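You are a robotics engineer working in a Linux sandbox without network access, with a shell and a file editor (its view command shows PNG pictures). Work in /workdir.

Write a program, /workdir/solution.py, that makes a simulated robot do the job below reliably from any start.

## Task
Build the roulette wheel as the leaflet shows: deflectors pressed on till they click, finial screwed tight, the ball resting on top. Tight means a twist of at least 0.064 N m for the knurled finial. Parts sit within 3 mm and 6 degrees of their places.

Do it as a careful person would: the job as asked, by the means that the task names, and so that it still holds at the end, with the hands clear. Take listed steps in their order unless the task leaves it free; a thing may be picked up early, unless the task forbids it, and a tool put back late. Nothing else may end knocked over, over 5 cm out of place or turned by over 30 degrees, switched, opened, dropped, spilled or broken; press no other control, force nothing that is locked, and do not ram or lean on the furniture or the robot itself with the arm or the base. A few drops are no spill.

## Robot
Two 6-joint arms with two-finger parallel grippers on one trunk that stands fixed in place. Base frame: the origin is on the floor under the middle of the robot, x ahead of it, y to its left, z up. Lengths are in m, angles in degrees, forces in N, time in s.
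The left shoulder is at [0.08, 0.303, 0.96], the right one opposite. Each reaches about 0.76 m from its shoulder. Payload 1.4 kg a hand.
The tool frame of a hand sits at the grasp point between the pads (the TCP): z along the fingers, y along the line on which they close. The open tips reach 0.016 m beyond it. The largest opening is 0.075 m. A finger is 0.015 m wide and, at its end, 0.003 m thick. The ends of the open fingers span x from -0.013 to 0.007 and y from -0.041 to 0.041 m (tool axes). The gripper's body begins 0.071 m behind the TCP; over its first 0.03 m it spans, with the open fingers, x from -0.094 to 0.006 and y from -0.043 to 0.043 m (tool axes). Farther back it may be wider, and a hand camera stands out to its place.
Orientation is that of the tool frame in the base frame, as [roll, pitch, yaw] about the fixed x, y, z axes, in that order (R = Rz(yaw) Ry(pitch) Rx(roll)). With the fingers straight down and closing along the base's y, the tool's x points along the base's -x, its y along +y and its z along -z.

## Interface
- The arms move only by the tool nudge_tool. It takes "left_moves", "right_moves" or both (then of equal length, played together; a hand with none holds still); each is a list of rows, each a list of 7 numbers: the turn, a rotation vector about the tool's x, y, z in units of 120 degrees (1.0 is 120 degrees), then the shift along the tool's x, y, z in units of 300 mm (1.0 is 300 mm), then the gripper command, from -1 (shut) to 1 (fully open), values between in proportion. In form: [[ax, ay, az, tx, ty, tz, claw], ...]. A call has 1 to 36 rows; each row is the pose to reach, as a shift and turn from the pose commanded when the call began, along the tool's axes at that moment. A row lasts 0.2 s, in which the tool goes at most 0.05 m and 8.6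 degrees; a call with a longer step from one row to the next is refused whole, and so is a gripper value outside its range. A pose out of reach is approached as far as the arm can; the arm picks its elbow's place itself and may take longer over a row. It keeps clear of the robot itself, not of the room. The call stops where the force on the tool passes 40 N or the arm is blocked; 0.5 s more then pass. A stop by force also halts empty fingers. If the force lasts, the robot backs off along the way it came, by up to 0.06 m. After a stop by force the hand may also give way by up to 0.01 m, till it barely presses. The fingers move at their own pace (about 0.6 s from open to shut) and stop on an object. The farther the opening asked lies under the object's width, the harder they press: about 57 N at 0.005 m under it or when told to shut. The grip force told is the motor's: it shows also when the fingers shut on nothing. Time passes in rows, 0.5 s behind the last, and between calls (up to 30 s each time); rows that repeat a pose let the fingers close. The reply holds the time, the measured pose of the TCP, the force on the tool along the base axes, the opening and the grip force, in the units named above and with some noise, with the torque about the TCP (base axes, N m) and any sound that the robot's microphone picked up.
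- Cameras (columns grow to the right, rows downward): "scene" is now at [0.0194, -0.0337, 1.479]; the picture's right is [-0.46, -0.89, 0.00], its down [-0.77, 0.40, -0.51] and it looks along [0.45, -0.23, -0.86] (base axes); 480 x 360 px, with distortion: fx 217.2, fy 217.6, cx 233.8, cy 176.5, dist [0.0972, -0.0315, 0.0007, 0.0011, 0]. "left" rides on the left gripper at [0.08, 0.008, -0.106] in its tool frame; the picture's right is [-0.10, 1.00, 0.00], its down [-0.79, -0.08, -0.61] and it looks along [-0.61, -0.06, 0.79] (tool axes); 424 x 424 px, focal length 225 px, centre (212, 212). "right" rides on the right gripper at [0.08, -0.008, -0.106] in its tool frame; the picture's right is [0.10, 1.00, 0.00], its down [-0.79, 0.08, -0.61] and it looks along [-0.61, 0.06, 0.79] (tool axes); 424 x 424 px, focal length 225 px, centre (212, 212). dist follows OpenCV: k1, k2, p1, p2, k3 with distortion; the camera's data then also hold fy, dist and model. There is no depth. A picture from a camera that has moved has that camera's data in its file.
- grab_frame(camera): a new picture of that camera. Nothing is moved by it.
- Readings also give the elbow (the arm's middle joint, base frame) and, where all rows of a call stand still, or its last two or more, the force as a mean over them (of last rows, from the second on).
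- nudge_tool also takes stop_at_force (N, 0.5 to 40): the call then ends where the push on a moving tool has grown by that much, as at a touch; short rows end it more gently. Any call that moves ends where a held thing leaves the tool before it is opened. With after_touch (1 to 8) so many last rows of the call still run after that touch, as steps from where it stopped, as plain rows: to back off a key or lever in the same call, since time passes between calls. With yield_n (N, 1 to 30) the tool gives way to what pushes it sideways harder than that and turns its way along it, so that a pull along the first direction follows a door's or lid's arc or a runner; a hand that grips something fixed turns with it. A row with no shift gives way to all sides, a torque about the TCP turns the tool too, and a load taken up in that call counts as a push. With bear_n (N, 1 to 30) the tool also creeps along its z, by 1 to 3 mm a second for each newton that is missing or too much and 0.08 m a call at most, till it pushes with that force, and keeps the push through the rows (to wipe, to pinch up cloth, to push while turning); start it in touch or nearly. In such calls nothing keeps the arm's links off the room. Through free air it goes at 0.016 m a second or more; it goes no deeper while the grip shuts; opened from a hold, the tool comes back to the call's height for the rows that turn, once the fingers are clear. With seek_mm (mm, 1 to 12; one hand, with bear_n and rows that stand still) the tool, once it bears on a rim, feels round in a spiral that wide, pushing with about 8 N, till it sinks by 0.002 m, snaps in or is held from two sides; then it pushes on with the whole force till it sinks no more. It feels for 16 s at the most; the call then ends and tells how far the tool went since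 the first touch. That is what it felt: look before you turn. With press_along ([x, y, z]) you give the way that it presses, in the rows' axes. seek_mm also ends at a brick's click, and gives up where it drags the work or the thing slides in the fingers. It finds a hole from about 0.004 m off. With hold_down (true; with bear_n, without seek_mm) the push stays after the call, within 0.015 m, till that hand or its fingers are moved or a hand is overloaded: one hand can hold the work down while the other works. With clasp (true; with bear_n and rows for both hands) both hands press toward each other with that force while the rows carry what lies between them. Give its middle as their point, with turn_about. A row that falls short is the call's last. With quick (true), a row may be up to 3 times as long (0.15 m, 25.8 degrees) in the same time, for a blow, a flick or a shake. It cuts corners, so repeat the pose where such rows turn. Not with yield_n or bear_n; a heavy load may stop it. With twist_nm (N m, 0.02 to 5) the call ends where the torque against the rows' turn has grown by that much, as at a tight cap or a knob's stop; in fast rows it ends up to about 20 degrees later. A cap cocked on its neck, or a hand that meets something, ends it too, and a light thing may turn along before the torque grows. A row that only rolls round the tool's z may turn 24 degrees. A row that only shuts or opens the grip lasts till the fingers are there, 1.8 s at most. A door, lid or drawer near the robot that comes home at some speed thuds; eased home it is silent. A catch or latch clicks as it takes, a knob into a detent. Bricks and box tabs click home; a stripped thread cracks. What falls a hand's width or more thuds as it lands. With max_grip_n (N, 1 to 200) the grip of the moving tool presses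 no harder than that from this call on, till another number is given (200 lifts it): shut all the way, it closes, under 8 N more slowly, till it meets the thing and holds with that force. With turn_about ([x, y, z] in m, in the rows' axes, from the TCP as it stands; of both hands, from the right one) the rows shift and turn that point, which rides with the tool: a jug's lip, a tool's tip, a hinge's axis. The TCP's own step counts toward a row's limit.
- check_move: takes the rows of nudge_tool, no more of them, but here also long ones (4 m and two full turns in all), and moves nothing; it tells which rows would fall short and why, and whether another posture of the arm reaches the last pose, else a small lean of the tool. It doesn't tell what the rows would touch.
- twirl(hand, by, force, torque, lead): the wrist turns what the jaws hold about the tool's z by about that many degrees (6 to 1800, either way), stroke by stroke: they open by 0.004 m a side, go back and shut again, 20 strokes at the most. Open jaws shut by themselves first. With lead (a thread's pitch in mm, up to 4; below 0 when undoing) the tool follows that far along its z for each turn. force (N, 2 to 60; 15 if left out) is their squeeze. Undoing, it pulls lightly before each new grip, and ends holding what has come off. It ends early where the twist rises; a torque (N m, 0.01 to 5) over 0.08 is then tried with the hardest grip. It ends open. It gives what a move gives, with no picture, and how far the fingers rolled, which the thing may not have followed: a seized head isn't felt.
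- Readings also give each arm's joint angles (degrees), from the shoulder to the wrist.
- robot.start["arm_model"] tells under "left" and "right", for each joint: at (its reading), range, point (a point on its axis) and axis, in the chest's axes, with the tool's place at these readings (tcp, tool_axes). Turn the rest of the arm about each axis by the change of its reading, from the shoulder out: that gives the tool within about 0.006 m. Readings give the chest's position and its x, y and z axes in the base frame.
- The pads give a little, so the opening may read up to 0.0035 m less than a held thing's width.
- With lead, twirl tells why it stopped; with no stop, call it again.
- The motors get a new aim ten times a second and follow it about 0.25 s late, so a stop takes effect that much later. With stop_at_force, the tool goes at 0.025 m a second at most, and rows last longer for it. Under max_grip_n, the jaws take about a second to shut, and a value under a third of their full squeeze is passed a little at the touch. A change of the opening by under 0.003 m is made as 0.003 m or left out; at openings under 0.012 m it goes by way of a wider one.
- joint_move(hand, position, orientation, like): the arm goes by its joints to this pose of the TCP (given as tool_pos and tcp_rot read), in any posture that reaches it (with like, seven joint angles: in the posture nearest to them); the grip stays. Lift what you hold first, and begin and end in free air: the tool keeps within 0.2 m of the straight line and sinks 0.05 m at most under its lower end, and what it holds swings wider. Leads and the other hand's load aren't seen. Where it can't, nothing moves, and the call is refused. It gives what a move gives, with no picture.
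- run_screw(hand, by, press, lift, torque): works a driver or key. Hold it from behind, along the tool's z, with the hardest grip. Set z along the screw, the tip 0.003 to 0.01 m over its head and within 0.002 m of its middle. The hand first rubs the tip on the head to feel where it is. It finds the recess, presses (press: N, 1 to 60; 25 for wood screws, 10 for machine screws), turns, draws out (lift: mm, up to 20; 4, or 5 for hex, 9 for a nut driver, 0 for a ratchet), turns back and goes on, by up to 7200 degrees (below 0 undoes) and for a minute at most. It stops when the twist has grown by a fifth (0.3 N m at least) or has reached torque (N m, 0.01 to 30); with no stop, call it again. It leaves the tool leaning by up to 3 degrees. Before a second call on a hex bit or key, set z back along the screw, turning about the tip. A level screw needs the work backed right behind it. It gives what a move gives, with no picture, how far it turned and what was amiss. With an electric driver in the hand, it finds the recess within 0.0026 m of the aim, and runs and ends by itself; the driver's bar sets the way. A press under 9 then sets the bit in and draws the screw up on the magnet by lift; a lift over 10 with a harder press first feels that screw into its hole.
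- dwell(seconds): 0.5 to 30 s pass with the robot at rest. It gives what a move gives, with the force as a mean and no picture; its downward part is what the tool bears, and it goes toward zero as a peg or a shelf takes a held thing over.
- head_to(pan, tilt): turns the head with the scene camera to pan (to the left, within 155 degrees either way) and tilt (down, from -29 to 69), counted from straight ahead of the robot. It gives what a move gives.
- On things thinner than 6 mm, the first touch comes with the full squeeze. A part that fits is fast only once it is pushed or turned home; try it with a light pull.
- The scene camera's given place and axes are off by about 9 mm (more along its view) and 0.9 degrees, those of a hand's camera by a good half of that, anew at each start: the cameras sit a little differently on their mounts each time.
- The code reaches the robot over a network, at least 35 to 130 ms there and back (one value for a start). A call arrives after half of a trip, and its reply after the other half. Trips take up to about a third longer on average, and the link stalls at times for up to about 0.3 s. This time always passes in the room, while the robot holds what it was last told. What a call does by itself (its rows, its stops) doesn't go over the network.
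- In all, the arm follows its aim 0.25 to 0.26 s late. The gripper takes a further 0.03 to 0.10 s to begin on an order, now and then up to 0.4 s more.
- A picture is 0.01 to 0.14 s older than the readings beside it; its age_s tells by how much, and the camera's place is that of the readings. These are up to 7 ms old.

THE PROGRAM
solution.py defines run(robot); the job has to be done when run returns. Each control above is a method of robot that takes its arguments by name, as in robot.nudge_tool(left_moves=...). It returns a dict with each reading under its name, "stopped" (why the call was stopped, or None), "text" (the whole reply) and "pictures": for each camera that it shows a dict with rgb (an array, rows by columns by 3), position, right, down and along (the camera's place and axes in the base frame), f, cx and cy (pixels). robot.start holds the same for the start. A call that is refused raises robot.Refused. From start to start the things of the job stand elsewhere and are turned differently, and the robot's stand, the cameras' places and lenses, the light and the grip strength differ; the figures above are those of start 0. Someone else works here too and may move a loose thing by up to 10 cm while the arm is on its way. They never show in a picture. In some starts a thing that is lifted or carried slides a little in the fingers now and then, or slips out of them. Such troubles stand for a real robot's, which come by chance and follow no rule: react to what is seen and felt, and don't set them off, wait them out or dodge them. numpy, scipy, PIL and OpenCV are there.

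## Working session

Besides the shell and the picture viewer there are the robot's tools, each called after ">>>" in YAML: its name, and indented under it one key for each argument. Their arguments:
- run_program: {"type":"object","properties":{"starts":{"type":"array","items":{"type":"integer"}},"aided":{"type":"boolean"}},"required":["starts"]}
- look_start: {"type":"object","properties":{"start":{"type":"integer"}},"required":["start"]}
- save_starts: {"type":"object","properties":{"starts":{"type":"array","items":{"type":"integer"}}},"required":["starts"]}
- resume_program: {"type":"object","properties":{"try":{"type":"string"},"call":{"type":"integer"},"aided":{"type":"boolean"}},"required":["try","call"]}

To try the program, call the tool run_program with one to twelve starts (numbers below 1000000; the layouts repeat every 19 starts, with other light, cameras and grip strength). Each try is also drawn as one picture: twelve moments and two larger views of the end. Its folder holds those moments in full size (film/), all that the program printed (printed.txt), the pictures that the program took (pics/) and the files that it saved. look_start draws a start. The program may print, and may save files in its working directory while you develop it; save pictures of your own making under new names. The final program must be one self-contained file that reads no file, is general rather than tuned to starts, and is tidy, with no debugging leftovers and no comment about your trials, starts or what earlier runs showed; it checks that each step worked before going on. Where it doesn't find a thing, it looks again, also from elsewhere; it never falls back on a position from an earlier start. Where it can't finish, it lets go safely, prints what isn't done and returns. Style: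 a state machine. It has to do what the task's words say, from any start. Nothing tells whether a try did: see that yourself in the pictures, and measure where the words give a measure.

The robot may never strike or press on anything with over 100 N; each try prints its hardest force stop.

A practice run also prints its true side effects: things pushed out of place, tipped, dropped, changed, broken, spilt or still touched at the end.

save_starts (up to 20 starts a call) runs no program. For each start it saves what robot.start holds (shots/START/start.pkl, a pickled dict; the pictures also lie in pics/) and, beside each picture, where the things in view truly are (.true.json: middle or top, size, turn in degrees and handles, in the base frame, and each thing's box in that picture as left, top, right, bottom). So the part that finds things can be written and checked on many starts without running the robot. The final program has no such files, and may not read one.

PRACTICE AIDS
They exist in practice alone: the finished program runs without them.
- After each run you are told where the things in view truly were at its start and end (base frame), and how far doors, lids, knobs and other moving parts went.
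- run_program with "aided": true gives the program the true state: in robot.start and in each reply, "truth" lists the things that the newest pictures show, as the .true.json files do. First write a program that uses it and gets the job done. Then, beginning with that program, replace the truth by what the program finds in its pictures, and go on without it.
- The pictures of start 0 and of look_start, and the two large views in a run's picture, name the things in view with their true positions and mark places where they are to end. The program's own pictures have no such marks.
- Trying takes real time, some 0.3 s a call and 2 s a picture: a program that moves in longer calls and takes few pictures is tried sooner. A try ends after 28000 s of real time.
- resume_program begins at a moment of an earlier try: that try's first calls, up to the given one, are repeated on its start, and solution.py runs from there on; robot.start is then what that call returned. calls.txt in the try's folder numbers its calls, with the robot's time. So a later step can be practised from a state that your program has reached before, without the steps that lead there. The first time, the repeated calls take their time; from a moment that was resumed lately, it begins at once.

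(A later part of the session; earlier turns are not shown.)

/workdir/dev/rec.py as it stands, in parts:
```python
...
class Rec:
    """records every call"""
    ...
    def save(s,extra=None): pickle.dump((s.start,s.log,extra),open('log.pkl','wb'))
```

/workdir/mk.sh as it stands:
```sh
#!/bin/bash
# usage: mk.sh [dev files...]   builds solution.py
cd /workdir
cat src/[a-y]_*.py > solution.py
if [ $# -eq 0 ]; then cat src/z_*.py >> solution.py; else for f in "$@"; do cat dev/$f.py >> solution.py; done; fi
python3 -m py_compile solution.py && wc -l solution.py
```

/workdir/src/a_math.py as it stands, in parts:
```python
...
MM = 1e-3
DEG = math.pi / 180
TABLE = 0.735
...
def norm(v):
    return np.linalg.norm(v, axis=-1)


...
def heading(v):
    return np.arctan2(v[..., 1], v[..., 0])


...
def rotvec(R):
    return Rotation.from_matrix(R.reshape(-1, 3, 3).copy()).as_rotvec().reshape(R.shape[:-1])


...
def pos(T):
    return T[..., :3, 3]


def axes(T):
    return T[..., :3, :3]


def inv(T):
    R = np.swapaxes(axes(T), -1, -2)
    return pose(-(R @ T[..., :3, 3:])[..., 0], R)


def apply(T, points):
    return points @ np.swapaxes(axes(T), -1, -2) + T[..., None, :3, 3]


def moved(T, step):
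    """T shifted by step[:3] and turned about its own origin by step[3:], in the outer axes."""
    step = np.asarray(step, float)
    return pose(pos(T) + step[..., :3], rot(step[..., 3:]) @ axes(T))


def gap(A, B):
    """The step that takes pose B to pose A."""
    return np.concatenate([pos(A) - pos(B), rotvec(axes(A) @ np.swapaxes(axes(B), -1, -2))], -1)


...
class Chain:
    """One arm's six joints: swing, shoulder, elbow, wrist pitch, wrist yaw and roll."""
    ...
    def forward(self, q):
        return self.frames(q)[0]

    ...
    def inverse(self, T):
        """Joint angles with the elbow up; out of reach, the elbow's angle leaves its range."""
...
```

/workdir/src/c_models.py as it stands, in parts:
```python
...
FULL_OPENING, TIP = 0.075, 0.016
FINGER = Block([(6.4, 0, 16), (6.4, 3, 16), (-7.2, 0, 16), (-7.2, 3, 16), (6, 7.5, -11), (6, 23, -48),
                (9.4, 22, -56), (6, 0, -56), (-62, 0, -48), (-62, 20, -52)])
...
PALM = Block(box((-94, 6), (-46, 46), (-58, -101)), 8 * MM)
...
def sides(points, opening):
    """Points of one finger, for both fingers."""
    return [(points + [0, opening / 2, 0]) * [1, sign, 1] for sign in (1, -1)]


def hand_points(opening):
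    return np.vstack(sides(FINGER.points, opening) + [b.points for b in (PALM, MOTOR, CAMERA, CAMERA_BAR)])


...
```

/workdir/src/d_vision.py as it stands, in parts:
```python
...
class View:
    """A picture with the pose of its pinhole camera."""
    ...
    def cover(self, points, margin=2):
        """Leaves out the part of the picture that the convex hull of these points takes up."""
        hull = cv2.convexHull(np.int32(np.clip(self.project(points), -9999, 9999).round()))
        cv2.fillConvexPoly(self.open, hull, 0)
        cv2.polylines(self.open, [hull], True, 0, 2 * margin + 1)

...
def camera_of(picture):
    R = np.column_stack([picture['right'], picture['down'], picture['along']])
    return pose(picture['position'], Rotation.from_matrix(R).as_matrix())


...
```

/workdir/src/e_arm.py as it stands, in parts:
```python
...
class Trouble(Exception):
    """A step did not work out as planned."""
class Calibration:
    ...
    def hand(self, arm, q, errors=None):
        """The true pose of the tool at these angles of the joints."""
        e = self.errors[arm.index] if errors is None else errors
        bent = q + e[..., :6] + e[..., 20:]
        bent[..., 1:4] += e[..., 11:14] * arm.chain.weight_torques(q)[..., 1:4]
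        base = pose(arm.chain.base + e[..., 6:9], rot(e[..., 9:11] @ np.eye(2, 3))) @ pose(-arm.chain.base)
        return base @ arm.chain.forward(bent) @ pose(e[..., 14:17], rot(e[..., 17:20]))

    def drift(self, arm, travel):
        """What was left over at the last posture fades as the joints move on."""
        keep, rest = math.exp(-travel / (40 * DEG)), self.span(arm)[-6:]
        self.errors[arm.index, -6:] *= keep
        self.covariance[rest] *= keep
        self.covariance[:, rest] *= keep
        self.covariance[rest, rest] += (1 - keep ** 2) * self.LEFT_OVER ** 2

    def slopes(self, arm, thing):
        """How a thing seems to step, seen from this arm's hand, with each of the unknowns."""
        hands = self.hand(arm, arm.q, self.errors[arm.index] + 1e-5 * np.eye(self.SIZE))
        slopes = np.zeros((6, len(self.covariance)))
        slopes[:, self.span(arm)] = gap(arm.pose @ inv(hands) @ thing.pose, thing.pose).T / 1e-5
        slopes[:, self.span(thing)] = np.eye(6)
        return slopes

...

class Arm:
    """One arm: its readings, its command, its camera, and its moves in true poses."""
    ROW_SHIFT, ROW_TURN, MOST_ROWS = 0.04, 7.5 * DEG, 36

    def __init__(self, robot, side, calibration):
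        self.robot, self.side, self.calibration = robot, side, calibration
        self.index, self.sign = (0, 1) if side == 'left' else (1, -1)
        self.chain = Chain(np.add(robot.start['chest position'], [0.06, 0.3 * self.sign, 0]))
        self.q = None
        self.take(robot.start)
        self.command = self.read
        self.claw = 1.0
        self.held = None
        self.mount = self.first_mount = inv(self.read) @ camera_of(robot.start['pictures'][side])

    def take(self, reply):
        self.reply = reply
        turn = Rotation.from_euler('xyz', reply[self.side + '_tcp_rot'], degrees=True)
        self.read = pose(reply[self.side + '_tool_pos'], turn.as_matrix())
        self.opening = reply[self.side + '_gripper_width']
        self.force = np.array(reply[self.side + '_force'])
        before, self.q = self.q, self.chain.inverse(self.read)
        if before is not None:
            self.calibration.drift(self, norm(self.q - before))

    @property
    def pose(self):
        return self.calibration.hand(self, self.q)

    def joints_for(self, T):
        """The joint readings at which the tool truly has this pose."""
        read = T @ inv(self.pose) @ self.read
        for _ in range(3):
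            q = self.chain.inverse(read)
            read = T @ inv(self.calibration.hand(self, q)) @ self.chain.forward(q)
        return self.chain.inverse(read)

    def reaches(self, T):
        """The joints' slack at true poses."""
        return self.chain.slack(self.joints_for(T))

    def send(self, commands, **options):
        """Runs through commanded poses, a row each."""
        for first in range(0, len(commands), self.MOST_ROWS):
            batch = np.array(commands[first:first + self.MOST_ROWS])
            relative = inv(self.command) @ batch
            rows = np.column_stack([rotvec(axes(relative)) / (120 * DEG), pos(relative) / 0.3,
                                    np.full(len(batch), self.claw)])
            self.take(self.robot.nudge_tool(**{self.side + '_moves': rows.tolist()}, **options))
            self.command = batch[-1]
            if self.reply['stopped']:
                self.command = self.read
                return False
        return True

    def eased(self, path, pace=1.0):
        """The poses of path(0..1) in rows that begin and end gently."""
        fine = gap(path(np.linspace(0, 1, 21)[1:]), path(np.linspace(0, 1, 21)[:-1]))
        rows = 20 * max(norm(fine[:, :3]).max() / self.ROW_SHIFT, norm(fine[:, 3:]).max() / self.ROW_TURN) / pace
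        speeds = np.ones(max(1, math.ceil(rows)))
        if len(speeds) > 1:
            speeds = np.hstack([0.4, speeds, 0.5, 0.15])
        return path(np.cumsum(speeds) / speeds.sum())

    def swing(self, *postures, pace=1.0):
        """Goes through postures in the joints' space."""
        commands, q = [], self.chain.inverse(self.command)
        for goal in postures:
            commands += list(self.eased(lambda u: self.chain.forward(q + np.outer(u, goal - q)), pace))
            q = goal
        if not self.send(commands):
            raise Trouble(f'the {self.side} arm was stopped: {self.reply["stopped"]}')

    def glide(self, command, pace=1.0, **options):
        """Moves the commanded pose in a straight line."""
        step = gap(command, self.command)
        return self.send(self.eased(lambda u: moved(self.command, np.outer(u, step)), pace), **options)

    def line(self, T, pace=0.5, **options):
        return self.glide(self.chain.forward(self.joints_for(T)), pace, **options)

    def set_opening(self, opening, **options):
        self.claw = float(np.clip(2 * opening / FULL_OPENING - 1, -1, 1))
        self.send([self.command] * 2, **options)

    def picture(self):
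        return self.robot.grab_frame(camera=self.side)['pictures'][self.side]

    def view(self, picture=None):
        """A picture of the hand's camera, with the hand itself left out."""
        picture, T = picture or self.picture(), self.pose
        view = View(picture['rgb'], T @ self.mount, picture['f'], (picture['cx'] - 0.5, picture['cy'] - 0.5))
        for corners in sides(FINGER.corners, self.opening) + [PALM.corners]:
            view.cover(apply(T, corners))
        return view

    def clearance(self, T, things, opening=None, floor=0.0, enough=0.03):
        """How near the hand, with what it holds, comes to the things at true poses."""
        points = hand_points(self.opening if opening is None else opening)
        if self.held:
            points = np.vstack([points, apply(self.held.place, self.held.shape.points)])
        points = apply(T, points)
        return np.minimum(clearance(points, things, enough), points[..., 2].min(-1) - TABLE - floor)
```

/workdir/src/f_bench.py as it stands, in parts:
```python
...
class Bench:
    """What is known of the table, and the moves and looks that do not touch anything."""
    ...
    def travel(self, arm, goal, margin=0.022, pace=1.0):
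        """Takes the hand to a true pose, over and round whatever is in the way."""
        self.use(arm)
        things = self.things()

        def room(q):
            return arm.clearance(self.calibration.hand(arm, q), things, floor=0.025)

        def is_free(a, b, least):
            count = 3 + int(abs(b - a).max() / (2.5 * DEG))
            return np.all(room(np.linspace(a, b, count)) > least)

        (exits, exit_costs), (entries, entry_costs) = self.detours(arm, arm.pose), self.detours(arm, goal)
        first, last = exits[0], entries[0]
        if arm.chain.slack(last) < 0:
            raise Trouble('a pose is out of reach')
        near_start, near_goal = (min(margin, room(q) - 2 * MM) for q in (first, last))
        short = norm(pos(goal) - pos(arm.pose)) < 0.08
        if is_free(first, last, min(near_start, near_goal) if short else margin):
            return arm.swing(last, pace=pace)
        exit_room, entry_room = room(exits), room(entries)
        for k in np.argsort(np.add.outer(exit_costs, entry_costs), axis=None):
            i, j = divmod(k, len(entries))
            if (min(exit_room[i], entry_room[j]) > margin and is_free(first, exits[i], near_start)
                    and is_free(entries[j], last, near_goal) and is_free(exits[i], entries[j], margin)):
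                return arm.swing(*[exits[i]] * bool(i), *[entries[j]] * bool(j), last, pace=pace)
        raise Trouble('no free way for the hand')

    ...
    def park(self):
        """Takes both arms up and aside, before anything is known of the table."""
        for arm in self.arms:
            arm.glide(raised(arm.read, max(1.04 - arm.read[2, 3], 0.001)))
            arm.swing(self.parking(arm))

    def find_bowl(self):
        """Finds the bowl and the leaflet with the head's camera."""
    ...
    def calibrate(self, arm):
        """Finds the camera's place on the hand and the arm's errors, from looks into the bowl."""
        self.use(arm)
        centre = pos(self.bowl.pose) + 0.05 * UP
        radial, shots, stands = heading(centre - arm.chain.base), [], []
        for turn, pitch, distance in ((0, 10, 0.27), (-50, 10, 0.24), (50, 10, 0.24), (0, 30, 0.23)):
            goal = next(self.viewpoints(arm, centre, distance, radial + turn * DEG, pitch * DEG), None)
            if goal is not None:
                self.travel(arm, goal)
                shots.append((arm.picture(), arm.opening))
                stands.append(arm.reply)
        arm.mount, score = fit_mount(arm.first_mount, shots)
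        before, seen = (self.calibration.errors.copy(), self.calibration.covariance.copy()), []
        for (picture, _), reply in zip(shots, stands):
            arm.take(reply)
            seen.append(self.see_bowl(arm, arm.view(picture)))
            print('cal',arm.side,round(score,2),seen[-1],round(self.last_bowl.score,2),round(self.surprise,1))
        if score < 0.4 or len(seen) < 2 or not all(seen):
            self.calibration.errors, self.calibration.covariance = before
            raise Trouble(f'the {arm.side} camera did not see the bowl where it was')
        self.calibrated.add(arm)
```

```bash
cd /workdir; python3 - <<'E'
s=open('src/e_arm.py').read()
i=s.index('class Arm:')
s=s[:i]+'''class Arm:
    """One arm: its readings, its command, its camera, and its moves in true poses."""
    ROW_SHIFT, ROW_TURN, MOST_ROWS = 0.04, 7.5 * DEG, 36
    PLAY = np.array([0.14, 0, 0, 0, 0.09, 0.04]) * DEG

    def __init__(self, robot, side, calibration):
        self.robot, self.side, self.calibration = robot, side, calibration
        self.index, self.sign = (0, 1) if side == 'left' else (1, -1)
        self.chain = Chain(np.add(robot.start['chest position'], [0.06, 0.3 * self.sign, 0]))
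        self.q, self.play = None, np.zeros(6)
        self.take(robot.start)
        self.command, self.lag = self.read, np.zeros(6)
        self.claw = 1.0
        self.held = None
        self.mount = self.first_mount = inv(self.read) @ camera_of(robot.start['pictures'][side])

    def take(self, reply):
        self.reply = reply
        turn = Rotation.from_euler('xyz', reply[self.side + '_tcp_rot'], degrees=True)
        self.read = pose(reply[self.side + '_tool_pos'], turn.as_matrix())
        self.opening = reply[self.side + '_gripper_width']
        self.force = np.array(reply[self.side + '_force'])
        before, self.q = self.q, self.chain.inverse(self.read)
        if before is not None:
            self.play = np.clip(self.play - (self.q - before), -self.PLAY, self.PLAY)
            self.calibration.drift(self, norm(self.q - before))

    @property
    def links(self):
        """The joints' angles, which trail the motors' by their play."""
        return self.q + self.play

    @property
    def pose(self):
        return self.calibration.hand(self, self.links)

    def joints_for(self, T):
        """The joints' angles at which the tool has this true pose."""
        read = T @ inv(self.pose) @ self.read
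        for _ in range(3):
            q = self.chain.inverse(read)
            read = T @ inv(self.calibration.hand(self, q)) @ self.chain.forward(q)
        return self.chain.inverse(read)

    def reaches(self, T):
        """The joints' slack at true poses."""
        return self.chain.slack(self.joints_for(T))

    def send(self, commands, touching=False, **options):
        """Runs through commanded poses, a row each.  In free air, notes how the joints lag."""
        for first in range(0, len(commands), self.MOST_ROWS):
            batch = np.array(commands[first:first + self.MOST_ROWS])
            relative = inv(self.command) @ batch
            rows = np.column_stack([rotvec(axes(relative)) / (120 * DEG), pos(relative) / 0.3,
                                    np.full(len(batch), self.claw)])
            self.take(self.robot.nudge_tool(**{self.side + '_moves': rows.tolist()}, **options))
            self.command = batch[-1]
            if self.reply['stopped'] or 'bear_n' in options:
                self.command = self.chain.forward(self.q + self.lag)
                return False
        if not touching:
            self.lag = self.chain.inverse(self.command) - self.q
        return True

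    def eased(self, path, pace=1.0):
        """The poses of path(0..1) in rows that begin and end gently."""
        fine = gap(path(np.linspace(0, 1, 21)[1:]), path(np.linspace(0, 1, 21)[:-1]))
        rows = 20 * max(norm(fine[:, :3]).max() / self.ROW_SHIFT, norm(fine[:, 3:]).max() / self.ROW_TURN) / pace
        speeds = np.ones(max(1, math.ceil(rows)))
        if len(speeds) > 1:
            speeds = np.hstack([0.4, speeds, 0.5, 0.15])
        return path(np.cumsum(speeds) / speeds.sum())

    def swing(self, goal, pace=1.0):
        """Goes to a posture, straight in the joints' space."""
        q = self.chain.inverse(self.command)
        if not self.send(self.eased(lambda u: self.chain.forward(q + np.outer(u, goal + self.lag - q)), pace)):
            raise Trouble(f'the {self.side} arm was stopped: {self.reply["stopped"]}')

    def glide(self, command, pace=1.0, **options):
        """Moves the commanded pose in a straight line."""
        step = gap(command, self.command)
        return self.send(self.eased(lambda u: moved(self.command, np.outer(u, step)), pace), **options)

    def line(self, T, pace=0.3, gain=1.0, **options):
        """Takes the tool straight towards a true pose."""
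        way = gain * (self.joints_for(T) - self.links)
        slack = self.play - np.clip(self.play - 3 * way, -self.PLAY, self.PLAY)
        return self.glide(self.chain.forward(self.q + way + slack + self.lag), pace, **options)

    def miss(self, T):
        """How far the fingertips are from a pose; a degree counts as a millimetre."""
        tips = pose([0, 0, TIP])
        step = gap(T @ tips, self.pose @ tips)
        return max(norm(step[:3]), norm(step[3:]) * MM / DEG)

    def settle(self, T, within=0.7 * MM, tries=7):
        """Moves and corrects till the soft joints have truly brought the tool to a pose."""
        for _ in range(tries):
            if self.miss(T) < within:
                break
            self.line(T, gain=1.0 if self.miss(T) > 6 * MM else 0.8)

    def set_opening(self, opening, **options):
        self.claw = float(np.clip(2 * opening / FULL_OPENING - 1, -1, 1))
        self.send([self.command] * 2, touching=True, **options)

    def picture(self):
        return self.robot.grab_frame(camera=self.side)['pictures'][self.side]

    def view(self, picture=None):
        """A picture of the hand's camera, with the hand itself left out."""
        picture, T = picture or self.picture(), self.pose
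        view = View(picture['rgb'], T @ self.mount, picture['f'], (picture['cx'] - 0.5, picture['cy'] - 0.5))
        for corners in sides(FINGER.corners, self.opening) + [PALM.corners]:
            view.cover(apply(T, corners))
        return view

    def clearance(self, T, things, opening=None, floor=0.0, enough=0.03):
        """How near the hand, with what it holds, comes to the things at true poses."""
        points = hand_points(self.opening if opening is None else opening)
        if self.held:
            points = np.vstack([points, apply(self.held.place, self.held.shape.points)])
        points = apply(T, points)
        return np.minimum(clearance(points, things, enough), points[..., 2].min(-1) - TABLE - floor)
'''
s=s.replace("hands = self.hand(arm, arm.q, self.errors","hands = self.hand(arm, arm.links, self.errors")
open('src/e_arm.py','w').write(s)
s=open('src/f_bench.py').read()
s=s.replace("""                return arm.swing(*[exits[i]] * bool(i), *[entries[j]] * bool(j), last, pace=pace)
""","""                for q in [exits[i]] * bool(i) + [entries[j]] * bool(j):
                    arm.swing(q, pace)
                return arm.swing(last, pace)
""")
s=s.replace("stands.append(arm.reply)","stands.append((arm.q, arm.play))").replace("""        for (picture, _), reply in zip(shots, stands):
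            arm.take(reply)
""","""        for (picture, _), (arm.q, arm.play) in zip(shots, stands):
            self.calibration.drift(arm, math.inf)
""")
open('src/f_bench.py','w').write(s)
E
cat > dev/x3.py <<'E'

def run(robot):
    robot=Rec(robot); b=Bench(robot); out=[]
    try:
        b.park(); b.find_bowl(); R,L=b.arms
        for arm in b.arms:
            try: b.calibrate(arm)
            except Trouble as e: print(e)
        tb=[t for t in robot.start['truth'] if 'bowl' in t['name']][0]
        print(pos(b.bowl.pose),heading(b.bowl.pose[:,0])/DEG,tb['centre'],tb['yaw'])
    except Exception: traceback.print_exc()
    print('cpu',time.process_time())
    robot.save()
E
./mk.sh rec x3
```

```text
1061 solution.py
```

>>> run_program:
  starts: [4,6,7,9,10,11,13,14,15,16,17,18]
  aided: true

```text
start 4: the program ran to its end; ended at 41 s after 24 calls; force stops 0; side effects: none; picture: runs/013_start4/film.png
truly, at the start (base frame, m): roulette bowl middle [0.363, -0.339, 0.797], turned -93.0 degrees; white spacer middle [0.286, -0.638, 0.741], turned -160.0 degrees; ball bearing middle [0.267, -0.579, 0.74], turned -45.0 degrees; numbered wheel middle [0.463, -0.694, 0.752], turned -60.0 degrees; wooden cone middle [0.464, -0.06, 0.749], turned -73.0 degrees; brass turret middle [0.315, -0.086, 0.747], turned -178.0 degrees; cross handle middle [0.594, -0.045, 0.74], turned 119.0 degrees; red collar middle [0.44, 0.036, 0.738], turned -97.0 degrees; roulette ball middle [0.295, -0.522, 0.753], turned -90.0 degrees; knurled finial middle [0.497, -0.157, 0.747], turned -26.0 degrees; diamond deflector middle [0.39, 0.034, 0.74], turned -121.0 degrees; diamond deflector middle [0.365, -0.117, 0.74], turned -111.0 degrees; diamond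 deflector middle [0.353, 0.169, 0.74], turned 51.0 degrees; diamond deflector middle [0.406, 0.092, 0.74], turned 135.0 degrees; ball stand middle [0.295, -0.522, 0.741], turned -90.0 degrees; brown chip carrier middle [0.506, 0.72, 0.87], turned -60.0 degrees
truly, at the end (base frame, m): roulette bowl middle [0.363, -0.339, 0.797], turned -93.0 degrees; white spacer middle [0.286, -0.638, 0.741], turned -160.0 degrees; ball bearing middle [0.267, -0.579, 0.74], turned -45.0 degrees; numbered wheel middle [0.463, -0.694, 0.752], turned -60.0 degrees; wooden cone middle [0.464, -0.06, 0.749], turned -73.0 degrees; brass turret middle [0.315, -0.086, 0.747], turned -178.0 degrees; cross handle middle [0.594, -0.045, 0.74], turned 119.0 degrees; roulette ball middle [0.295, -0.522, 0.753], turned -90.0 degrees; ball stand middle [0.295, -0.522, 0.741], turned -90.0 degrees; roulette leaflet middle [0.698, -0.339, 0.868], turned -84.0 degrees
cal right 1.13 True 1.36 4.1
cal right 1.13 True 1.37 1.0
cal right 1.13 True 1.25 2.0
cal right 1.13 True 1.33 1.9
cal left 1.1 True 0.57 20.2
cal left 1.1 True 0.52 18.6
cal left 1.1 False 0.48 54.7
cal left 1.1 True 0.47 17.1
the left camera did not see the bowl where it was
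[ 0.36 -0.32  0.73] -90.98358114710015 [0.363, -0.339, 0.797] -93.0
cpu 2.774438321

start 6: the program ran to its end; ended at 46 s after 23 calls; force stops 0; side effects: none; picture: runs/013_start6/film.png
truly, at the start (base frame, m): roulette bowl middle [0.498, 0.032, 0.797], turned -45.0 degrees; white spacer middle [0.548, -0.156, 0.741], turned -107.0 degrees; ball bearing middle [0.607, -0.227, 0.74], turned 77.0 degrees; numbered wheel middle [0.738, -0.073, 0.752], turned -43.0 degrees; wooden cone middle [0.317, 0.171, 0.749], turned 38.0 degrees; brass turret middle [0.245, 0.106, 0.747], turned 91.0 degrees; cross handle middle [0.441, 0.263, 0.74], turned -38.0 degrees; red collar middle [0.39, 0.316, 0.738], turned 74.0 degrees; knurled finial middle [0.452, 0.38, 0.747], turned 109.0 degrees; diamond deflector middle [0.312, 0.377, 0.74], turned 73.0 degrees; diamond deflector middle [0.542, 0.225, 0.74], turned 100.0 degrees; diamond deflector middle [0.238, 0.391, 0.74], turned 163.0 degrees; diamond deflector middle [0.27, 0.288, 0.74], turned -15.0 degrees
truly, at the end (base frame, m): roulette bowl middle [0.498, 0.032, 0.797], turned -45.0 degrees; white spacer middle [0.548, -0.156, 0.741], turned -107.0 degrees; ball bearing middle [0.607, -0.227, 0.74], turned 77.0 degrees; numbered wheel middle [0.738, -0.073, 0.752], turned -43.0 degrees; wooden cone middle [0.317, 0.171, 0.749], turned 38.0 degrees; brass turret middle [0.245, 0.106, 0.747], turned 91.0 degrees; cross handle middle [0.441, 0.263, 0.74], turned -38.0 degrees; red collar middle [0.39, 0.316, 0.738], turned 74.0 degrees; knurled finial middle [0.452, 0.38, 0.747], turned 109.0 degrees; diamond deflector middle [0.312, 0.377, 0.74], turned 73.0 degrees; diamond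 deflector middle [0.238, 0.391, 0.74], turned 163.0 degrees; diamond deflector middle [0.27, 0.288, 0.74], turned -15.0 degrees; ball stand middle [0.607, -0.141, 0.741], turned -31.0 degrees; roulette leaflet middle [0.787, 0.198, 0.868], turned -39.0 degrees
cal right 1.14 True 1.31 4.3
cal right 1.14 True 1.32 2.0
cal right 1.14 True 1.24 3.2
cal right 1.14 True 1.24 3.4
cal left 0.67 True 1.3 4.2
cal left 0.67 True 1.3 2.7
cal left 0.67 True 1.35 3.4
cal left 0.67 True 1.27 0.7
[0.5  0.03 0.74] -45.76652085644526 [0.498, 0.032, 0.797] -45.0
cpu 2.776652655

start 7: the program ran to its end; ended at 45 s after 23 calls; force stops 0; side effects: none; picture: runs/013_start7/film.png
truly, at the start (base frame, m): roulette bowl middle [0.554, 0.01, 0.797], turned -48.0 degrees; white spacer middle [0.586, -0.202, 0.741], turned 129.0 degrees; ball bearing middle [0.623, -0.265, 0.74], turned -68.0 degrees; numbered wheel middle [0.762, -0.201, 0.752], turned 44.0 degrees; wooden cone middle [0.345, 0.119, 0.749], turned -50.0 degrees; brass turret middle [0.316, 0.285, 0.747], turned 176.0 degrees; cross handle middle [0.422, 0.381, 0.74], turned -166.0 degrees; red collar middle [0.436, 0.214, 0.738], turned -38.0 degrees; knurled finial middle [0.377, 0.226, 0.747], turned -60.0 degrees; diamond deflector middle [0.464, 0.265, 0.74], turned 52.0 degrees; diamond deflector middle [0.407, 0.263, 0.74], turned 94.0 degrees; diamond deflector middle [0.482, 0.193, 0.74], turned 155.0 degrees; diamond deflector middle [0.439, 0.153, 0.74], turned 161.0 degrees
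truly, at the end (base frame, m): roulette bowl middle [0.554, 0.01, 0.797], turned -48.0 degrees; white spacer middle [0.586, -0.202, 0.741], turned 129.0 degrees; ball bearing middle [0.623, -0.265, 0.74], turned -68.0 degrees; numbered wheel middle [0.762, -0.201, 0.752], turned 44.0 degrees; wooden cone middle [0.345, 0.119, 0.749], turned -50.0 degrees; brass turret middle [0.316, 0.285, 0.747], turned 176.0 degrees; knurled finial middle [0.377, 0.226, 0.747], turned -60.0 degrees; ball stand middle [0.633, -0.166, 0.741], turned -45.0 degrees; roulette leaflet middle [0.807, 0.179, 0.868], turned -57.0 degrees
cal right 1.01 True 1.26 2.1
cal right 1.01 True 1.27 1.3
cal right 1.01 True 1.26 2.5
cal right 1.01 True 1.24 0.8
cal left 0.97 True 1.3 3.6
cal left 0.97 True 1.26 16.7
cal left 0.97 True 1.28 4.8
cal left 0.97 True 1.32 2.2
[0.56 0.01 0.74] -48.055743292621464 [0.554, 0.01, 0.797] -48.0
cpu 2.724983849

start 9: the program ran to its end; ended at 41 s after 23 calls; force stops 0; side effects: none; picture: runs/013_start9/film.png
truly, at the start (base frame, m): roulette bowl middle [0.446, -0.32, 0.797], turned -87.0 degrees; white spacer middle [0.433, -0.596, 0.741], turned 105.0 degrees; ball bearing middle [0.305, -0.555, 0.74], turned 125.0 degrees; numbered wheel middle [0.601, -0.649, 0.752], turned 105.0 degrees; wooden cone middle [0.438, -0.068, 0.756], turned 70.0 degrees; brass turret middle [0.601, -0.092, 0.747], turned 179.0 degrees; cross handle middle [0.502, -0.121, 0.74], turned -92.0 degrees; red collar middle [0.509, -0.027, 0.738], turned -147.0 degrees; roulette ball middle [0.386, -0.509, 0.753], turned -88.0 degrees; knurled finial middle [0.316, -0.062, 0.747], turned 155.0 degrees; diamond deflector middle [0.607,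 -0.033, 0.74], turned -48.0 degrees; diamond deflector middle [0.406, -0.123, 0.74], turned -66.0 degrees; diamond deflector middle [0.423, 0.034, 0.74], turned -105.0 degrees; ball stand middle [0.386, -0.509, 0.741], turned -88.0 degrees
truly, at the end (base frame, m): roulette bowl middle [0.446, -0.32, 0.797], turned -87.0 degrees; white spacer middle [0.433, -0.596, 0.741], turned 105.0 degrees; ball bearing middle [0.305, -0.555, 0.74], turned 125.0 degrees; numbered wheel middle [0.601, -0.649, 0.752], turned 105.0 degrees; wooden cone middle [0.438, -0.068, 0.756], turned 70.0 degrees; brass turret middle [0.601, -0.092, 0.747], turned 179.0 degrees; roulette ball middle [0.386, -0.509, 0.753], turned -88.0 degrees; knurled finial middle [0.316, -0.062, 0.747], turned 155.0 degrees; ball stand middle [0.386, -0.509, 0.741], turned -88.0 degrees; roulette leaflet middle [0.743, -0.311, 0.868], turned -90.0 degrees
cal right 1.15 True 1.4 1.0
cal right 1.15 True 1.39 2.8
cal right 1.15 True 1.26 0.3
cal right 1.15 True 1.32 0.6
cal left 1.02 True 0.53 31.5
cal left 1.02 False 0.43 2.0
cal left 1.02 False 0.43 30.9
cal left 1.02 True 0.48 12.5
the left camera did not see the bowl where it was
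[ 0.44 -0.3   0.73] -85.61162890460139 [0.446, -0.32, 0.797] -87.0
cpu 2.745983408

start 10: the program ran to its end; ended at 44 s after 24 calls; force stops 0; side effects: none; picture: runs/013_start10/film.png
truly, at the start (base frame, m): roulette bowl middle [0.513, -0.334, 0.797], turned -88.0 degrees; white spacer middle [0.351, -0.579, 0.741], turned -137.0 degrees; ball bearing middle [0.435, -0.591, 0.74], turned -79.0 degrees; numbered wheel middle [0.567, -0.615, 0.752], turned -84.0 degrees; wooden cone middle [0.367, -0.099, 0.749], turned 11.0 degrees; brass turret middle [0.449, 0.03, 0.753], turned 158.0 degrees; cross handle middle [0.616, -0.077, 0.74], turned 10.0 degrees; red collar middle [0.512, -0.059, 0.738], turned 36.0 degrees; roulette ball middle [0.369, -0.528, 0.753], turned -92.0 degrees; knurled finial middle [0.585, -0.003, 0.747], turned 161.0 degrees; diamond deflector middle [0.522, -0.121, 0.74], turned -21.0 degrees; diamond deflector middle [0.467, 0.142, 0.74], turned -23.0 degrees; diamond deflector middle [0.448, 0.049, 0.74], turned -21.0 degrees; ball stand middle [0.369, -0.528, 0.741], turned -92.0 degrees; price card middle [0.628, 0.675, 0.96], turned -62.0 degrees
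truly, at the end (base frame, m): roulette bowl middle [0.513, -0.334, 0.797], turned -88.0 degrees; white spacer middle [0.351, -0.579, 0.741], turned -137.0 degrees; ball bearing middle [0.435, -0.591, 0.74], turned -79.0 degrees; numbered wheel middle [0.567, -0.615, 0.752], turned -84.0 degrees; wooden cone middle [0.367, -0.099, 0.749], turned 11.0 degrees; cross handle middle [0.616, -0.077, 0.74], turned 10.0 degrees; roulette ball middle [0.369, -0.528, 0.753], turned -92.0 degrees; knurled finial middle [0.585, -0.003, 0.747], turned 161.0 degrees; ball stand middle [0.369, -0.528, 0.741], turned -92.0 degrees; roulette leaflet middle [0.802, -0.35, 0.868], turned -87.0 degrees
cal right 1.06 True 1.29 0.7
cal right 1.06 True 1.3 0.6
cal right 1.06 True 1.12 0.2
cal right 1.06 True 1.24 0.9
cal left 1.32 True 1.23 24.9
cal left 1.32 False 0.83 67.6
cal left 1.32 True 1.07 10.9
cal left 1.32 True 1.13 11.6
the left camera did not see the bowl where it was
[ 0.51 -0.33  0.73] -84.79285778700181 [0.513, -0.334, 0.797] -88.0
cpu 2.691735435

start 11: the program ran to its end; ended at 41 s after 24 calls; force stops 0; side effects: none; picture: runs/013_start11/film.png
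truly, at the start (base frame, m): roulette bowl middle [0.375, -0.33, 0.797], turned -90.0 degrees; white spacer middle [0.281, -0.501, 0.741], turned -170.0 degrees; ball bearing middle [0.271, -0.556, 0.74], turned -18.0 degrees; numbered wheel middle [0.467, -0.676, 0.752], turned -174.0 degrees; wooden cone middle [0.386, -0.095, 0.756], turned -162.0 degrees; brass turret middle [0.542, -0.062, 0.752], turned 176.0 degrees; cross handle middle [0.509, -0.111, 0.741], turned -78.0 degrees; red collar middle [0.421, 0.001, 0.738], turned -93.0 degrees; roulette ball middle [0.334, -0.535, 0.753], turned -101.0 degrees; knurled finial middle [0.346, 0.056, 0.747], turned -32.0 degrees; diamond deflector middle [0.511, -0.014, 0.74], turned -155.0 degrees; diamond deflector middle [0.47, 0.117, 0.74], turned -30.0 degrees; diamond deflector middle [0.443, 0.039, 0.74], turned 10.0 degrees; ball stand middle [0.334, -0.535, 0.741], turned -101.0 degrees; brown chip carrier middle [0.506, 0.72, 0.87], turned -60.0 degrees
truly, at the end (base frame, m): roulette bowl middle [0.375, -0.33, 0.797], turned -90.0 degrees; white spacer middle [0.281, -0.501, 0.741], turned -170.0 degrees; ball bearing middle [0.271, -0.556, 0.74], turned -18.0 degrees; numbered wheel middle [0.467, -0.676, 0.752], turned -174.0 degrees; wooden cone middle [0.386, -0.095, 0.756], turned -162.0 degrees; brass turret middle [0.542, -0.062, 0.752], turned 176.0 degrees; cross handle middle [0.509, -0.111, 0.741], turned -78.0 degrees; roulette ball middle [0.334, -0.535, 0.753], turned -101.0 degrees; ball stand middle [0.334, -0.535, 0.741], turned -101.0 degrees; roulette leaflet middle [0.711, -0.293, 0.868], turned -83.0 degrees
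cal right 1.08 True 1.34 1.5
cal right 1.08 True 1.3 0.6
cal right 1.08 True 1.24 0.5
cal right 1.08 True 1.29 0.8
cal left 1.0 True 1.25 1.7
cal left 1.0 True 1.17 1.8
cal left 1.0 True 1.19 1.3
cal left 1.0 True 1.18 2.1
[ 0.37 -0.33  0.74] -90.3147563132036 [0.375, -0.33, 0.797] -90.0
cpu 2.5997955

start 13: the program ran to its end; ended at 45 s after 23 calls; force stops 0; side effects: none; picture: runs/013_start13/film.png
truly, at the start (base frame, m): roulette bowl middle [0.554, -0.002, 0.797], turned -45.0 degrees; white spacer middle [0.663, -0.283, 0.741], turned 37.0 degrees; ball bearing middle [0.678, -0.218, 0.74], turned 46.0 degrees; numbered wheel middle [0.772, -0.138, 0.752], turned -45.0 degrees; wooden cone middle [0.339, 0.088, 0.749], turned -36.0 degrees; brass turret middle [0.283, 0.238, 0.747], turned -116.0 degrees; cross handle middle [0.452, 0.195, 0.74], turned 24.0 degrees; red collar middle [0.418, 0.337, 0.738], turned 91.0 degrees; knurled finial middle [0.516, 0.244, 0.747], turned -133.0 degrees; diamond deflector middle [0.478, 0.359, 0.74], turned 92.0 degrees; diamond deflector middle [0.351, 0.257, 0.74], turned 126.0 degrees; diamond deflector middle [0.393, 0.275, 0.74], turned 142.0 degrees; diamond deflector middle [0.308, 0.29, 0.74], turned 68.0 degrees; card case middle [0.247, 0.817, 0.77], turned -25.0 degrees
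truly, at the end (base frame, m): roulette bowl middle [0.554, -0.002, 0.797], turned -45.0 degrees; white spacer middle [0.663, -0.283, 0.741], turned 37.0 degrees; ball bearing middle [0.678, -0.218, 0.74], turned 46.0 degrees; numbered wheel middle [0.772, -0.138, 0.752], turned -45.0 degrees; wooden cone middle [0.339, 0.088, 0.749], turned -36.0 degrees; brass turret middle [0.283, 0.238, 0.747], turned -116.0 degrees; cross handle middle [0.452, 0.195, 0.74], turned 24.0 degrees; knurled finial middle [0.516, 0.244, 0.747], turned -133.0 degrees; diamond deflector middle [0.351, 0.257, 0.74], turned 126.0 degrees; diamond deflector middle [0.308, 0.29, 0.74], turned 68.0 degrees; ball stand middle [0.629, -0.174, 0.741], turned -34.0 degrees; roulette leaflet middle [0.743, 0.238, 0.868], turned -36.0 degrees
cal right 1.15 True 1.36 2.7
cal right 1.15 True 1.34 1.6
cal right 1.15 True 1.28 1.4
cal right 1.15 True 1.25 0.4
cal left 1.09 True 1.35 2.5
cal left 1.09 True 1.29 2.1
cal left 1.09 True 1.33 1.6
cal left 1.09 True 1.36 0.5
[ 0.55 -0.    0.74] -45.17620356616948 [0.554, -0.002, 0.797] -45.0
cpu 2.657164579

start 14: the program ran to its end; ended at 41 s after 24 calls; force stops 0; side effects: none; picture: runs/013_start14/film.png
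truly, at the start (base frame, m): roulette bowl middle [0.429, -0.329, 0.797], turned -89.0 degrees; white spacer middle [0.322, -0.518, 0.741], turned -84.0 degrees; ball bearing middle [0.32, -0.571, 0.74], turned 11.0 degrees; numbered wheel middle [0.447, -0.64, 0.752], turned -86.0 degrees; wooden cone middle [0.323, -0.11, 0.749], turned -94.0 degrees; brass turret middle [0.424, -0.037, 0.747], turned 173.0 degrees; cross handle middle [0.481, -0.122, 0.74], turned -85.0 degrees; red collar middle [0.619, -0.002, 0.738], turned -117.0 degrees; roulette ball middle [0.39, -0.507, 0.753], turned -84.0 degrees; knurled finial middle [0.59, -0.119, 0.747], turned 151.0 degrees; diamond deflector middle [0.534, 0.012, 0.74], turned -28.0 degrees; diamond deflector middle [0.408, -0.116, 0.74], turned -78.0 degrees; diamond deflector middle [0.391, 0.066, 0.74], turned -87.0 degrees; diamond deflector middle [0.432, 0.038, 0.74], turned -79.0 degrees; ball stand middle [0.39, -0.507, 0.741], turned -84.0 degrees
truly, at the end (base frame, m): roulette bowl middle [0.504, -0.33, 0.797], turned -87.0 degrees; white spacer middle [0.322, -0.518, 0.741], turned -84.0 degrees; ball bearing middle [0.32, -0.571, 0.74], turned 11.0 degrees; numbered wheel middle [0.447, -0.64, 0.752], turned -86.0 degrees; wooden cone middle [0.323, -0.11, 0.749], turned -94.0 degrees; roulette ball middle [0.39, -0.507, 0.753], turned -84.0 degrees; knurled finial middle [0.59, -0.119, 0.747], turned 151.0 degrees; ball stand middle [0.39, -0.507, 0.741], turned -84.0 degrees; roulette leaflet middle [0.739, -0.343, 0.868], turned -90.0 degrees
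cal right 1.16 True 1.33 4.8
cal right 1.16 False 0.08 8.6
cal right 1.16 False 0.07 29.3
cal right 1.16 False 0.06 13.3
the right camera did not see the bowl where it was
cal left 1.13 False 0.17 8.0
cal left 1.13 False 0.16 7.4
cal left 1.13 False 0.13 13.9
cal left 1.13 False 0.16 12.4
the left camera did not see the bowl where it was
[ 0.42 -0.33  0.73] -89.2712397276633 [0.429, -0.329, 0.797] -89.0
cpu 2.677736262

start 15: the program ran to its end; ended at 41 s after 24 calls; force stops 0; side effects: none; picture: runs/013_start15/film.png
truly, at the start (base frame, m): roulette bowl middle [0.375, -0.38, 0.797], turned -90.0 degrees; white spacer middle [0.338, -0.559, 0.741], turned -76.0 degrees; ball bearing middle [0.298, -0.679, 0.74], turned -31.0 degrees; numbered wheel middle [0.444, -0.718, 0.752], turned -169.0 degrees; wooden cone middle [0.325, -0.126, 0.749], turned -59.0 degrees; brass turret middle [0.523, -0.015, 0.747], turned 5.0 degrees; cross handle middle [0.514, -0.181, 0.74], turned -100.0 degrees; red collar middle [0.407, 0.037, 0.738], turned 24.0 degrees; roulette ball middle [0.295, -0.596, 0.753], turned -97.0 degrees; knurled finial middle [0.551, -0.179, 0.748], turned -53.0 degrees; diamond deflector middle [0.575, -0.087, 0.74], turned 179.0 degrees; diamond deflector middle [0.44, -0.081, 0.74], turned 49.0 degrees; diamond deflector middle [0.352, 0.048, 0.74], turned -29.0 degrees; ball stand middle [0.295, -0.596, 0.741], turned -97.0 degrees; brown chip carrier middle [0.506, 0.67, 0.87], turned -60.0 degrees; roulette leaflet middle [0.673, -0.481, 0.868], turned -85.0 degrees
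truly, at the end (base frame, m): roulette bowl middle [0.375, -0.38, 0.797], turned -90.0 degrees; white spacer middle [0.338, -0.559, 0.741], turned -76.0 degrees; ball bearing middle [0.298, -0.679, 0.74], turned -31.0 degrees; numbered wheel middle [0.444, -0.718, 0.752], turned -169.0 degrees; wooden cone middle [0.325, -0.126, 0.749], turned -59.0 degrees; brass turret middle [0.523, -0.015, 0.747], turned 5.0 degrees; cross handle middle [0.514, -0.181, 0.74], turned -100.0 degrees; roulette ball middle [0.295, -0.596, 0.753], turned -97.0 degrees; knurled finial middle [0.551, -0.179, 0.748], turned -53.0 degrees; ball stand middle [0.295, -0.596, 0.741], turned -97.0 degrees; roulette leaflet middle [0.673, -0.481, 0.868], turned -85.0 degrees
cal right 1.17 True 1.32 15.8
cal right 1.17 True 1.33 1.7
cal right 1.17 True 1.3 1.4
cal right 1.17 True 1.26 8.6
cal left 1.14 False 0.42 40.8
cal left 1.14 False 0.42 23.5
cal left 1.14 True 0.5 40.3
cal left 1.14 False 0.49 112.6
the left camera did not see the bowl where it was
[ 0.35 -0.37  0.73] -91.200856191096 [0.375, -0.38, 0.797] -90.0
cpu 2.717517925

start 16: the program ran to its end; ended at 43 s after 24 calls; force stops 0; side effects: none; picture: runs/013_start16/film.png
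truly, at the start (base frame, m): roulette bowl middle [0.425, -0.33, 0.797], turned -90.0 degrees; white spacer middle [0.404, -0.558, 0.741], turned -102.0 degrees; ball bearing middle [0.307, -0.555, 0.74], turned 15.0 degrees; numbered wheel middle [0.523, -0.651, 0.752], turned -177.0 degrees; wooden cone middle [0.354, -0.079, 0.749], turned 74.0 degrees; brass turret middle [0.517, -0.058, 0.747], turned -99.0 degrees; cross handle middle [0.5, -0.132, 0.74], turned 1.0 degrees; red collar middle [0.597, 0.054, 0.738], turned 17.0 degrees; roulette ball middle [0.358, -0.542, 0.753], turned -88.0 degrees; knurled finial middle [0.402, 0.087, 0.747], turned 21.0 degrees; diamond deflector middle [0.606, -0.123, 0.74], turned -157.0 degrees; diamond deflector middle [0.484, -0.001, 0.74], turned -90.0 degrees; diamond deflector middle [0.576, -0.077, 0.74], turned -151.0 degrees; diamond deflector middle [0.483, 0.035, 0.74], turned 179.0 degrees; ball stand middle [0.358, -0.542, 0.741], turned -88.0 degrees; price card middle [0.578, 0.675, 0.96], turned -62.0 degrees
truly, at the end (base frame, m): roulette bowl middle [0.425, -0.33, 0.797], turned -90.0 degrees; white spacer middle [0.404, -0.558, 0.741], turned -102.0 degrees; ball bearing middle [0.307, -0.555, 0.74], turned 15.0 degrees; numbered wheel middle [0.523, -0.651, 0.752], turned -177.0 degrees; wooden cone middle [0.354, -0.079, 0.749], turned 74.0 degrees; brass turret middle [0.517, -0.058, 0.747], turned -99.0 degrees; red collar middle [0.597, 0.054, 0.738], turned 17.0 degrees; roulette ball middle [0.358, -0.542, 0.753], turned -88.0 degrees; ball stand middle [0.358, -0.542, 0.741], turned -88.0 degrees; roulette leaflet middle [0.764, -0.373, 0.868], turned -89.0 degrees
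cal right 1.19 True 1.35 4.6
cal right 1.19 True 1.34 0.8
cal right 1.19 True 1.29 1.0
cal right 1.19 True 1.33 1.9
cal left 1.2 True 1.33 3.2
cal left 1.2 True 1.19 0.5
cal left 1.2 True 1.2 0.6
cal left 1.2 True 1.17 0.2
[ 0.42 -0.34  0.74] -90.88754945383758 [0.425, -0.33, 0.797] -90.0
cpu 2.713010638

start 17: the program ran to its end; ended at 42 s after 24 calls; force stops 0; side effects: none; picture: runs/013_start17/film.png
truly, at the start (base frame, m): roulette bowl middle [0.475, -0.33, 0.797], turned -90.0 degrees; ball bearing middle [0.348, -0.518, 0.74], turned -33.0 degrees; numbered wheel middle [0.588, -0.67, 0.752], turned -43.0 degrees; wooden cone middle [0.581, -0.073, 0.758], turned -162.0 degrees; brass turret middle [0.38, -0.074, 0.747], turned -2.0 degrees; cross handle middle [0.554, -0.106, 0.741], turned -104.0 degrees; red collar middle [0.554, 0.029, 0.738], turned 55.0 degrees; roulette ball middle [0.421, -0.549, 0.753], turned -83.0 degrees; knurled finial middle [0.408, 0.003, 0.747], turned -118.0 degrees; diamond deflector middle [0.481, 0.035, 0.74], turned 83.0 degrees; diamond deflector middle [0.656, -0.066, 0.74], turned 4.0 degrees; diamond deflector middle [0.542, 0.112, 0.74], turned -130.0 degrees; diamond deflector middle [0.475, -0.056, 0.74], turned -163.0 degrees; ball stand middle [0.421, -0.549, 0.741], turned -83.0 degrees; price card middle [0.628, 0.675, 0.96], turned -62.0 degrees
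truly, at the end (base frame, m): roulette bowl middle [0.475, -0.33, 0.797], turned -90.0 degrees; ball bearing middle [0.348, -0.518, 0.74], turned -33.0 degrees; numbered wheel middle [0.588, -0.67, 0.752], turned -43.0 degrees; wooden cone middle [0.581, -0.073, 0.758], turned -162.0 degrees; brass turret middle [0.38, -0.074, 0.747], turned -2.0 degrees; roulette ball middle [0.421, -0.549, 0.753], turned -83.0 degrees; ball stand middle [0.421, -0.549, 0.741], turned -83.0 degrees; roulette leaflet middle [0.796, -0.321, 0.868], turned -90.0 degrees
cal right 1.17 True 1.29 1.0
cal right 1.17 True 1.44 1.9
cal right 1.17 True 1.22 0.6
cal right 1.17 True 1.28 2.5
cal left 1.21 True 1.2 2.4
cal left 1.21 True 1.11 0.9
cal left 1.21 True 1.17 0.8
cal left 1.21 True 1.19 0.6
[ 0.47 -0.34  0.74] -91.02557992542279 [0.475, -0.33, 0.797] -90.0
cpu 2.603596637

start 18: the program ran to its end; ended at 42 s after 24 calls; force stops 0; side effects: none; picture: runs/013_start18/film.png
truly, at the start (base frame, m): roulette bowl middle [0.375, -0.33, 0.797], turned -90.0 degrees; white spacer middle [0.321, -0.601, 0.741], turned -87.0 degrees; ball bearing middle [0.319, -0.655, 0.74], turned -78.0 degrees; numbered wheel middle [0.473, -0.578, 0.752], turned -93.0 degrees; wooden cone middle [0.346, -0.107, 0.755], turned 157.0 degrees; brass turret middle [0.51, -0.148, 0.747], turned -115.0 degrees; cross handle middle [0.42, -0.126, 0.741], turned -78.0 degrees; roulette ball middle [0.283, -0.505, 0.753], turned -88.0 degrees; knurled finial middle [0.387, 0.08, 0.747], turned -13.0 degrees; diamond deflector middle [0.5, 0.038, 0.74], turned -81.0 degrees; diamond deflector middle [0.526, -0.088, 0.74], turned 82.0 degrees; diamond deflector middle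 [0.602, 0.034, 0.74], turned 12.0 degrees; diamond deflector middle [0.357, 0.003, 0.74], turned -42.0 degrees; ball stand middle [0.283, -0.505, 0.741], turned -88.0 degrees; roulette leaflet middle [0.714, -0.296, 0.868], turned -81.0 degrees
truly, at the end (base frame, m): roulette bowl middle [0.375, -0.33, 0.797], turned -90.0 degrees; white spacer middle [0.321, -0.601, 0.741], turned -87.0 degrees; ball bearing middle [0.319, -0.655, 0.74], turned -78.0 degrees; numbered wheel middle [0.473, -0.578, 0.752], turned -93.0 degrees; wooden cone middle [0.346, -0.107, 0.755], turned 157.0 degrees; brass turret middle [0.51, -0.148, 0.747], turned -115.0 degrees; roulette ball middle [0.283, -0.505, 0.753], turned -88.0 degrees; diamond deflector middle [0.5, 0.038, 0.74], turned -81.0 degrees; diamond deflector middle [0.526, -0.088, 0.74], turned 82.0 degrees; ball stand middle [0.283, -0.505, 0.741], turned -88.0 degrees; roulette leaflet middle [0.714, -0.296, 0.868], turned -81.0 degrees
cal right 1.14 True 1.3 3.7
cal right 1.14 True 1.31 1.0
cal right 1.14 True 1.28 1.1
cal right 1.14 True 1.24 1.2
cal left 0.94 True 1.29 6.3
cal left 0.94 True 1.19 0.5
cal left 0.94 True 1.23 1.5
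cal left 0.94 True 1.22 0.2
[ 0.37 -0.33  0.74] -90.91271755041372 [0.375, -0.33, 0.797] -90.0
cpu 2.780861145
```

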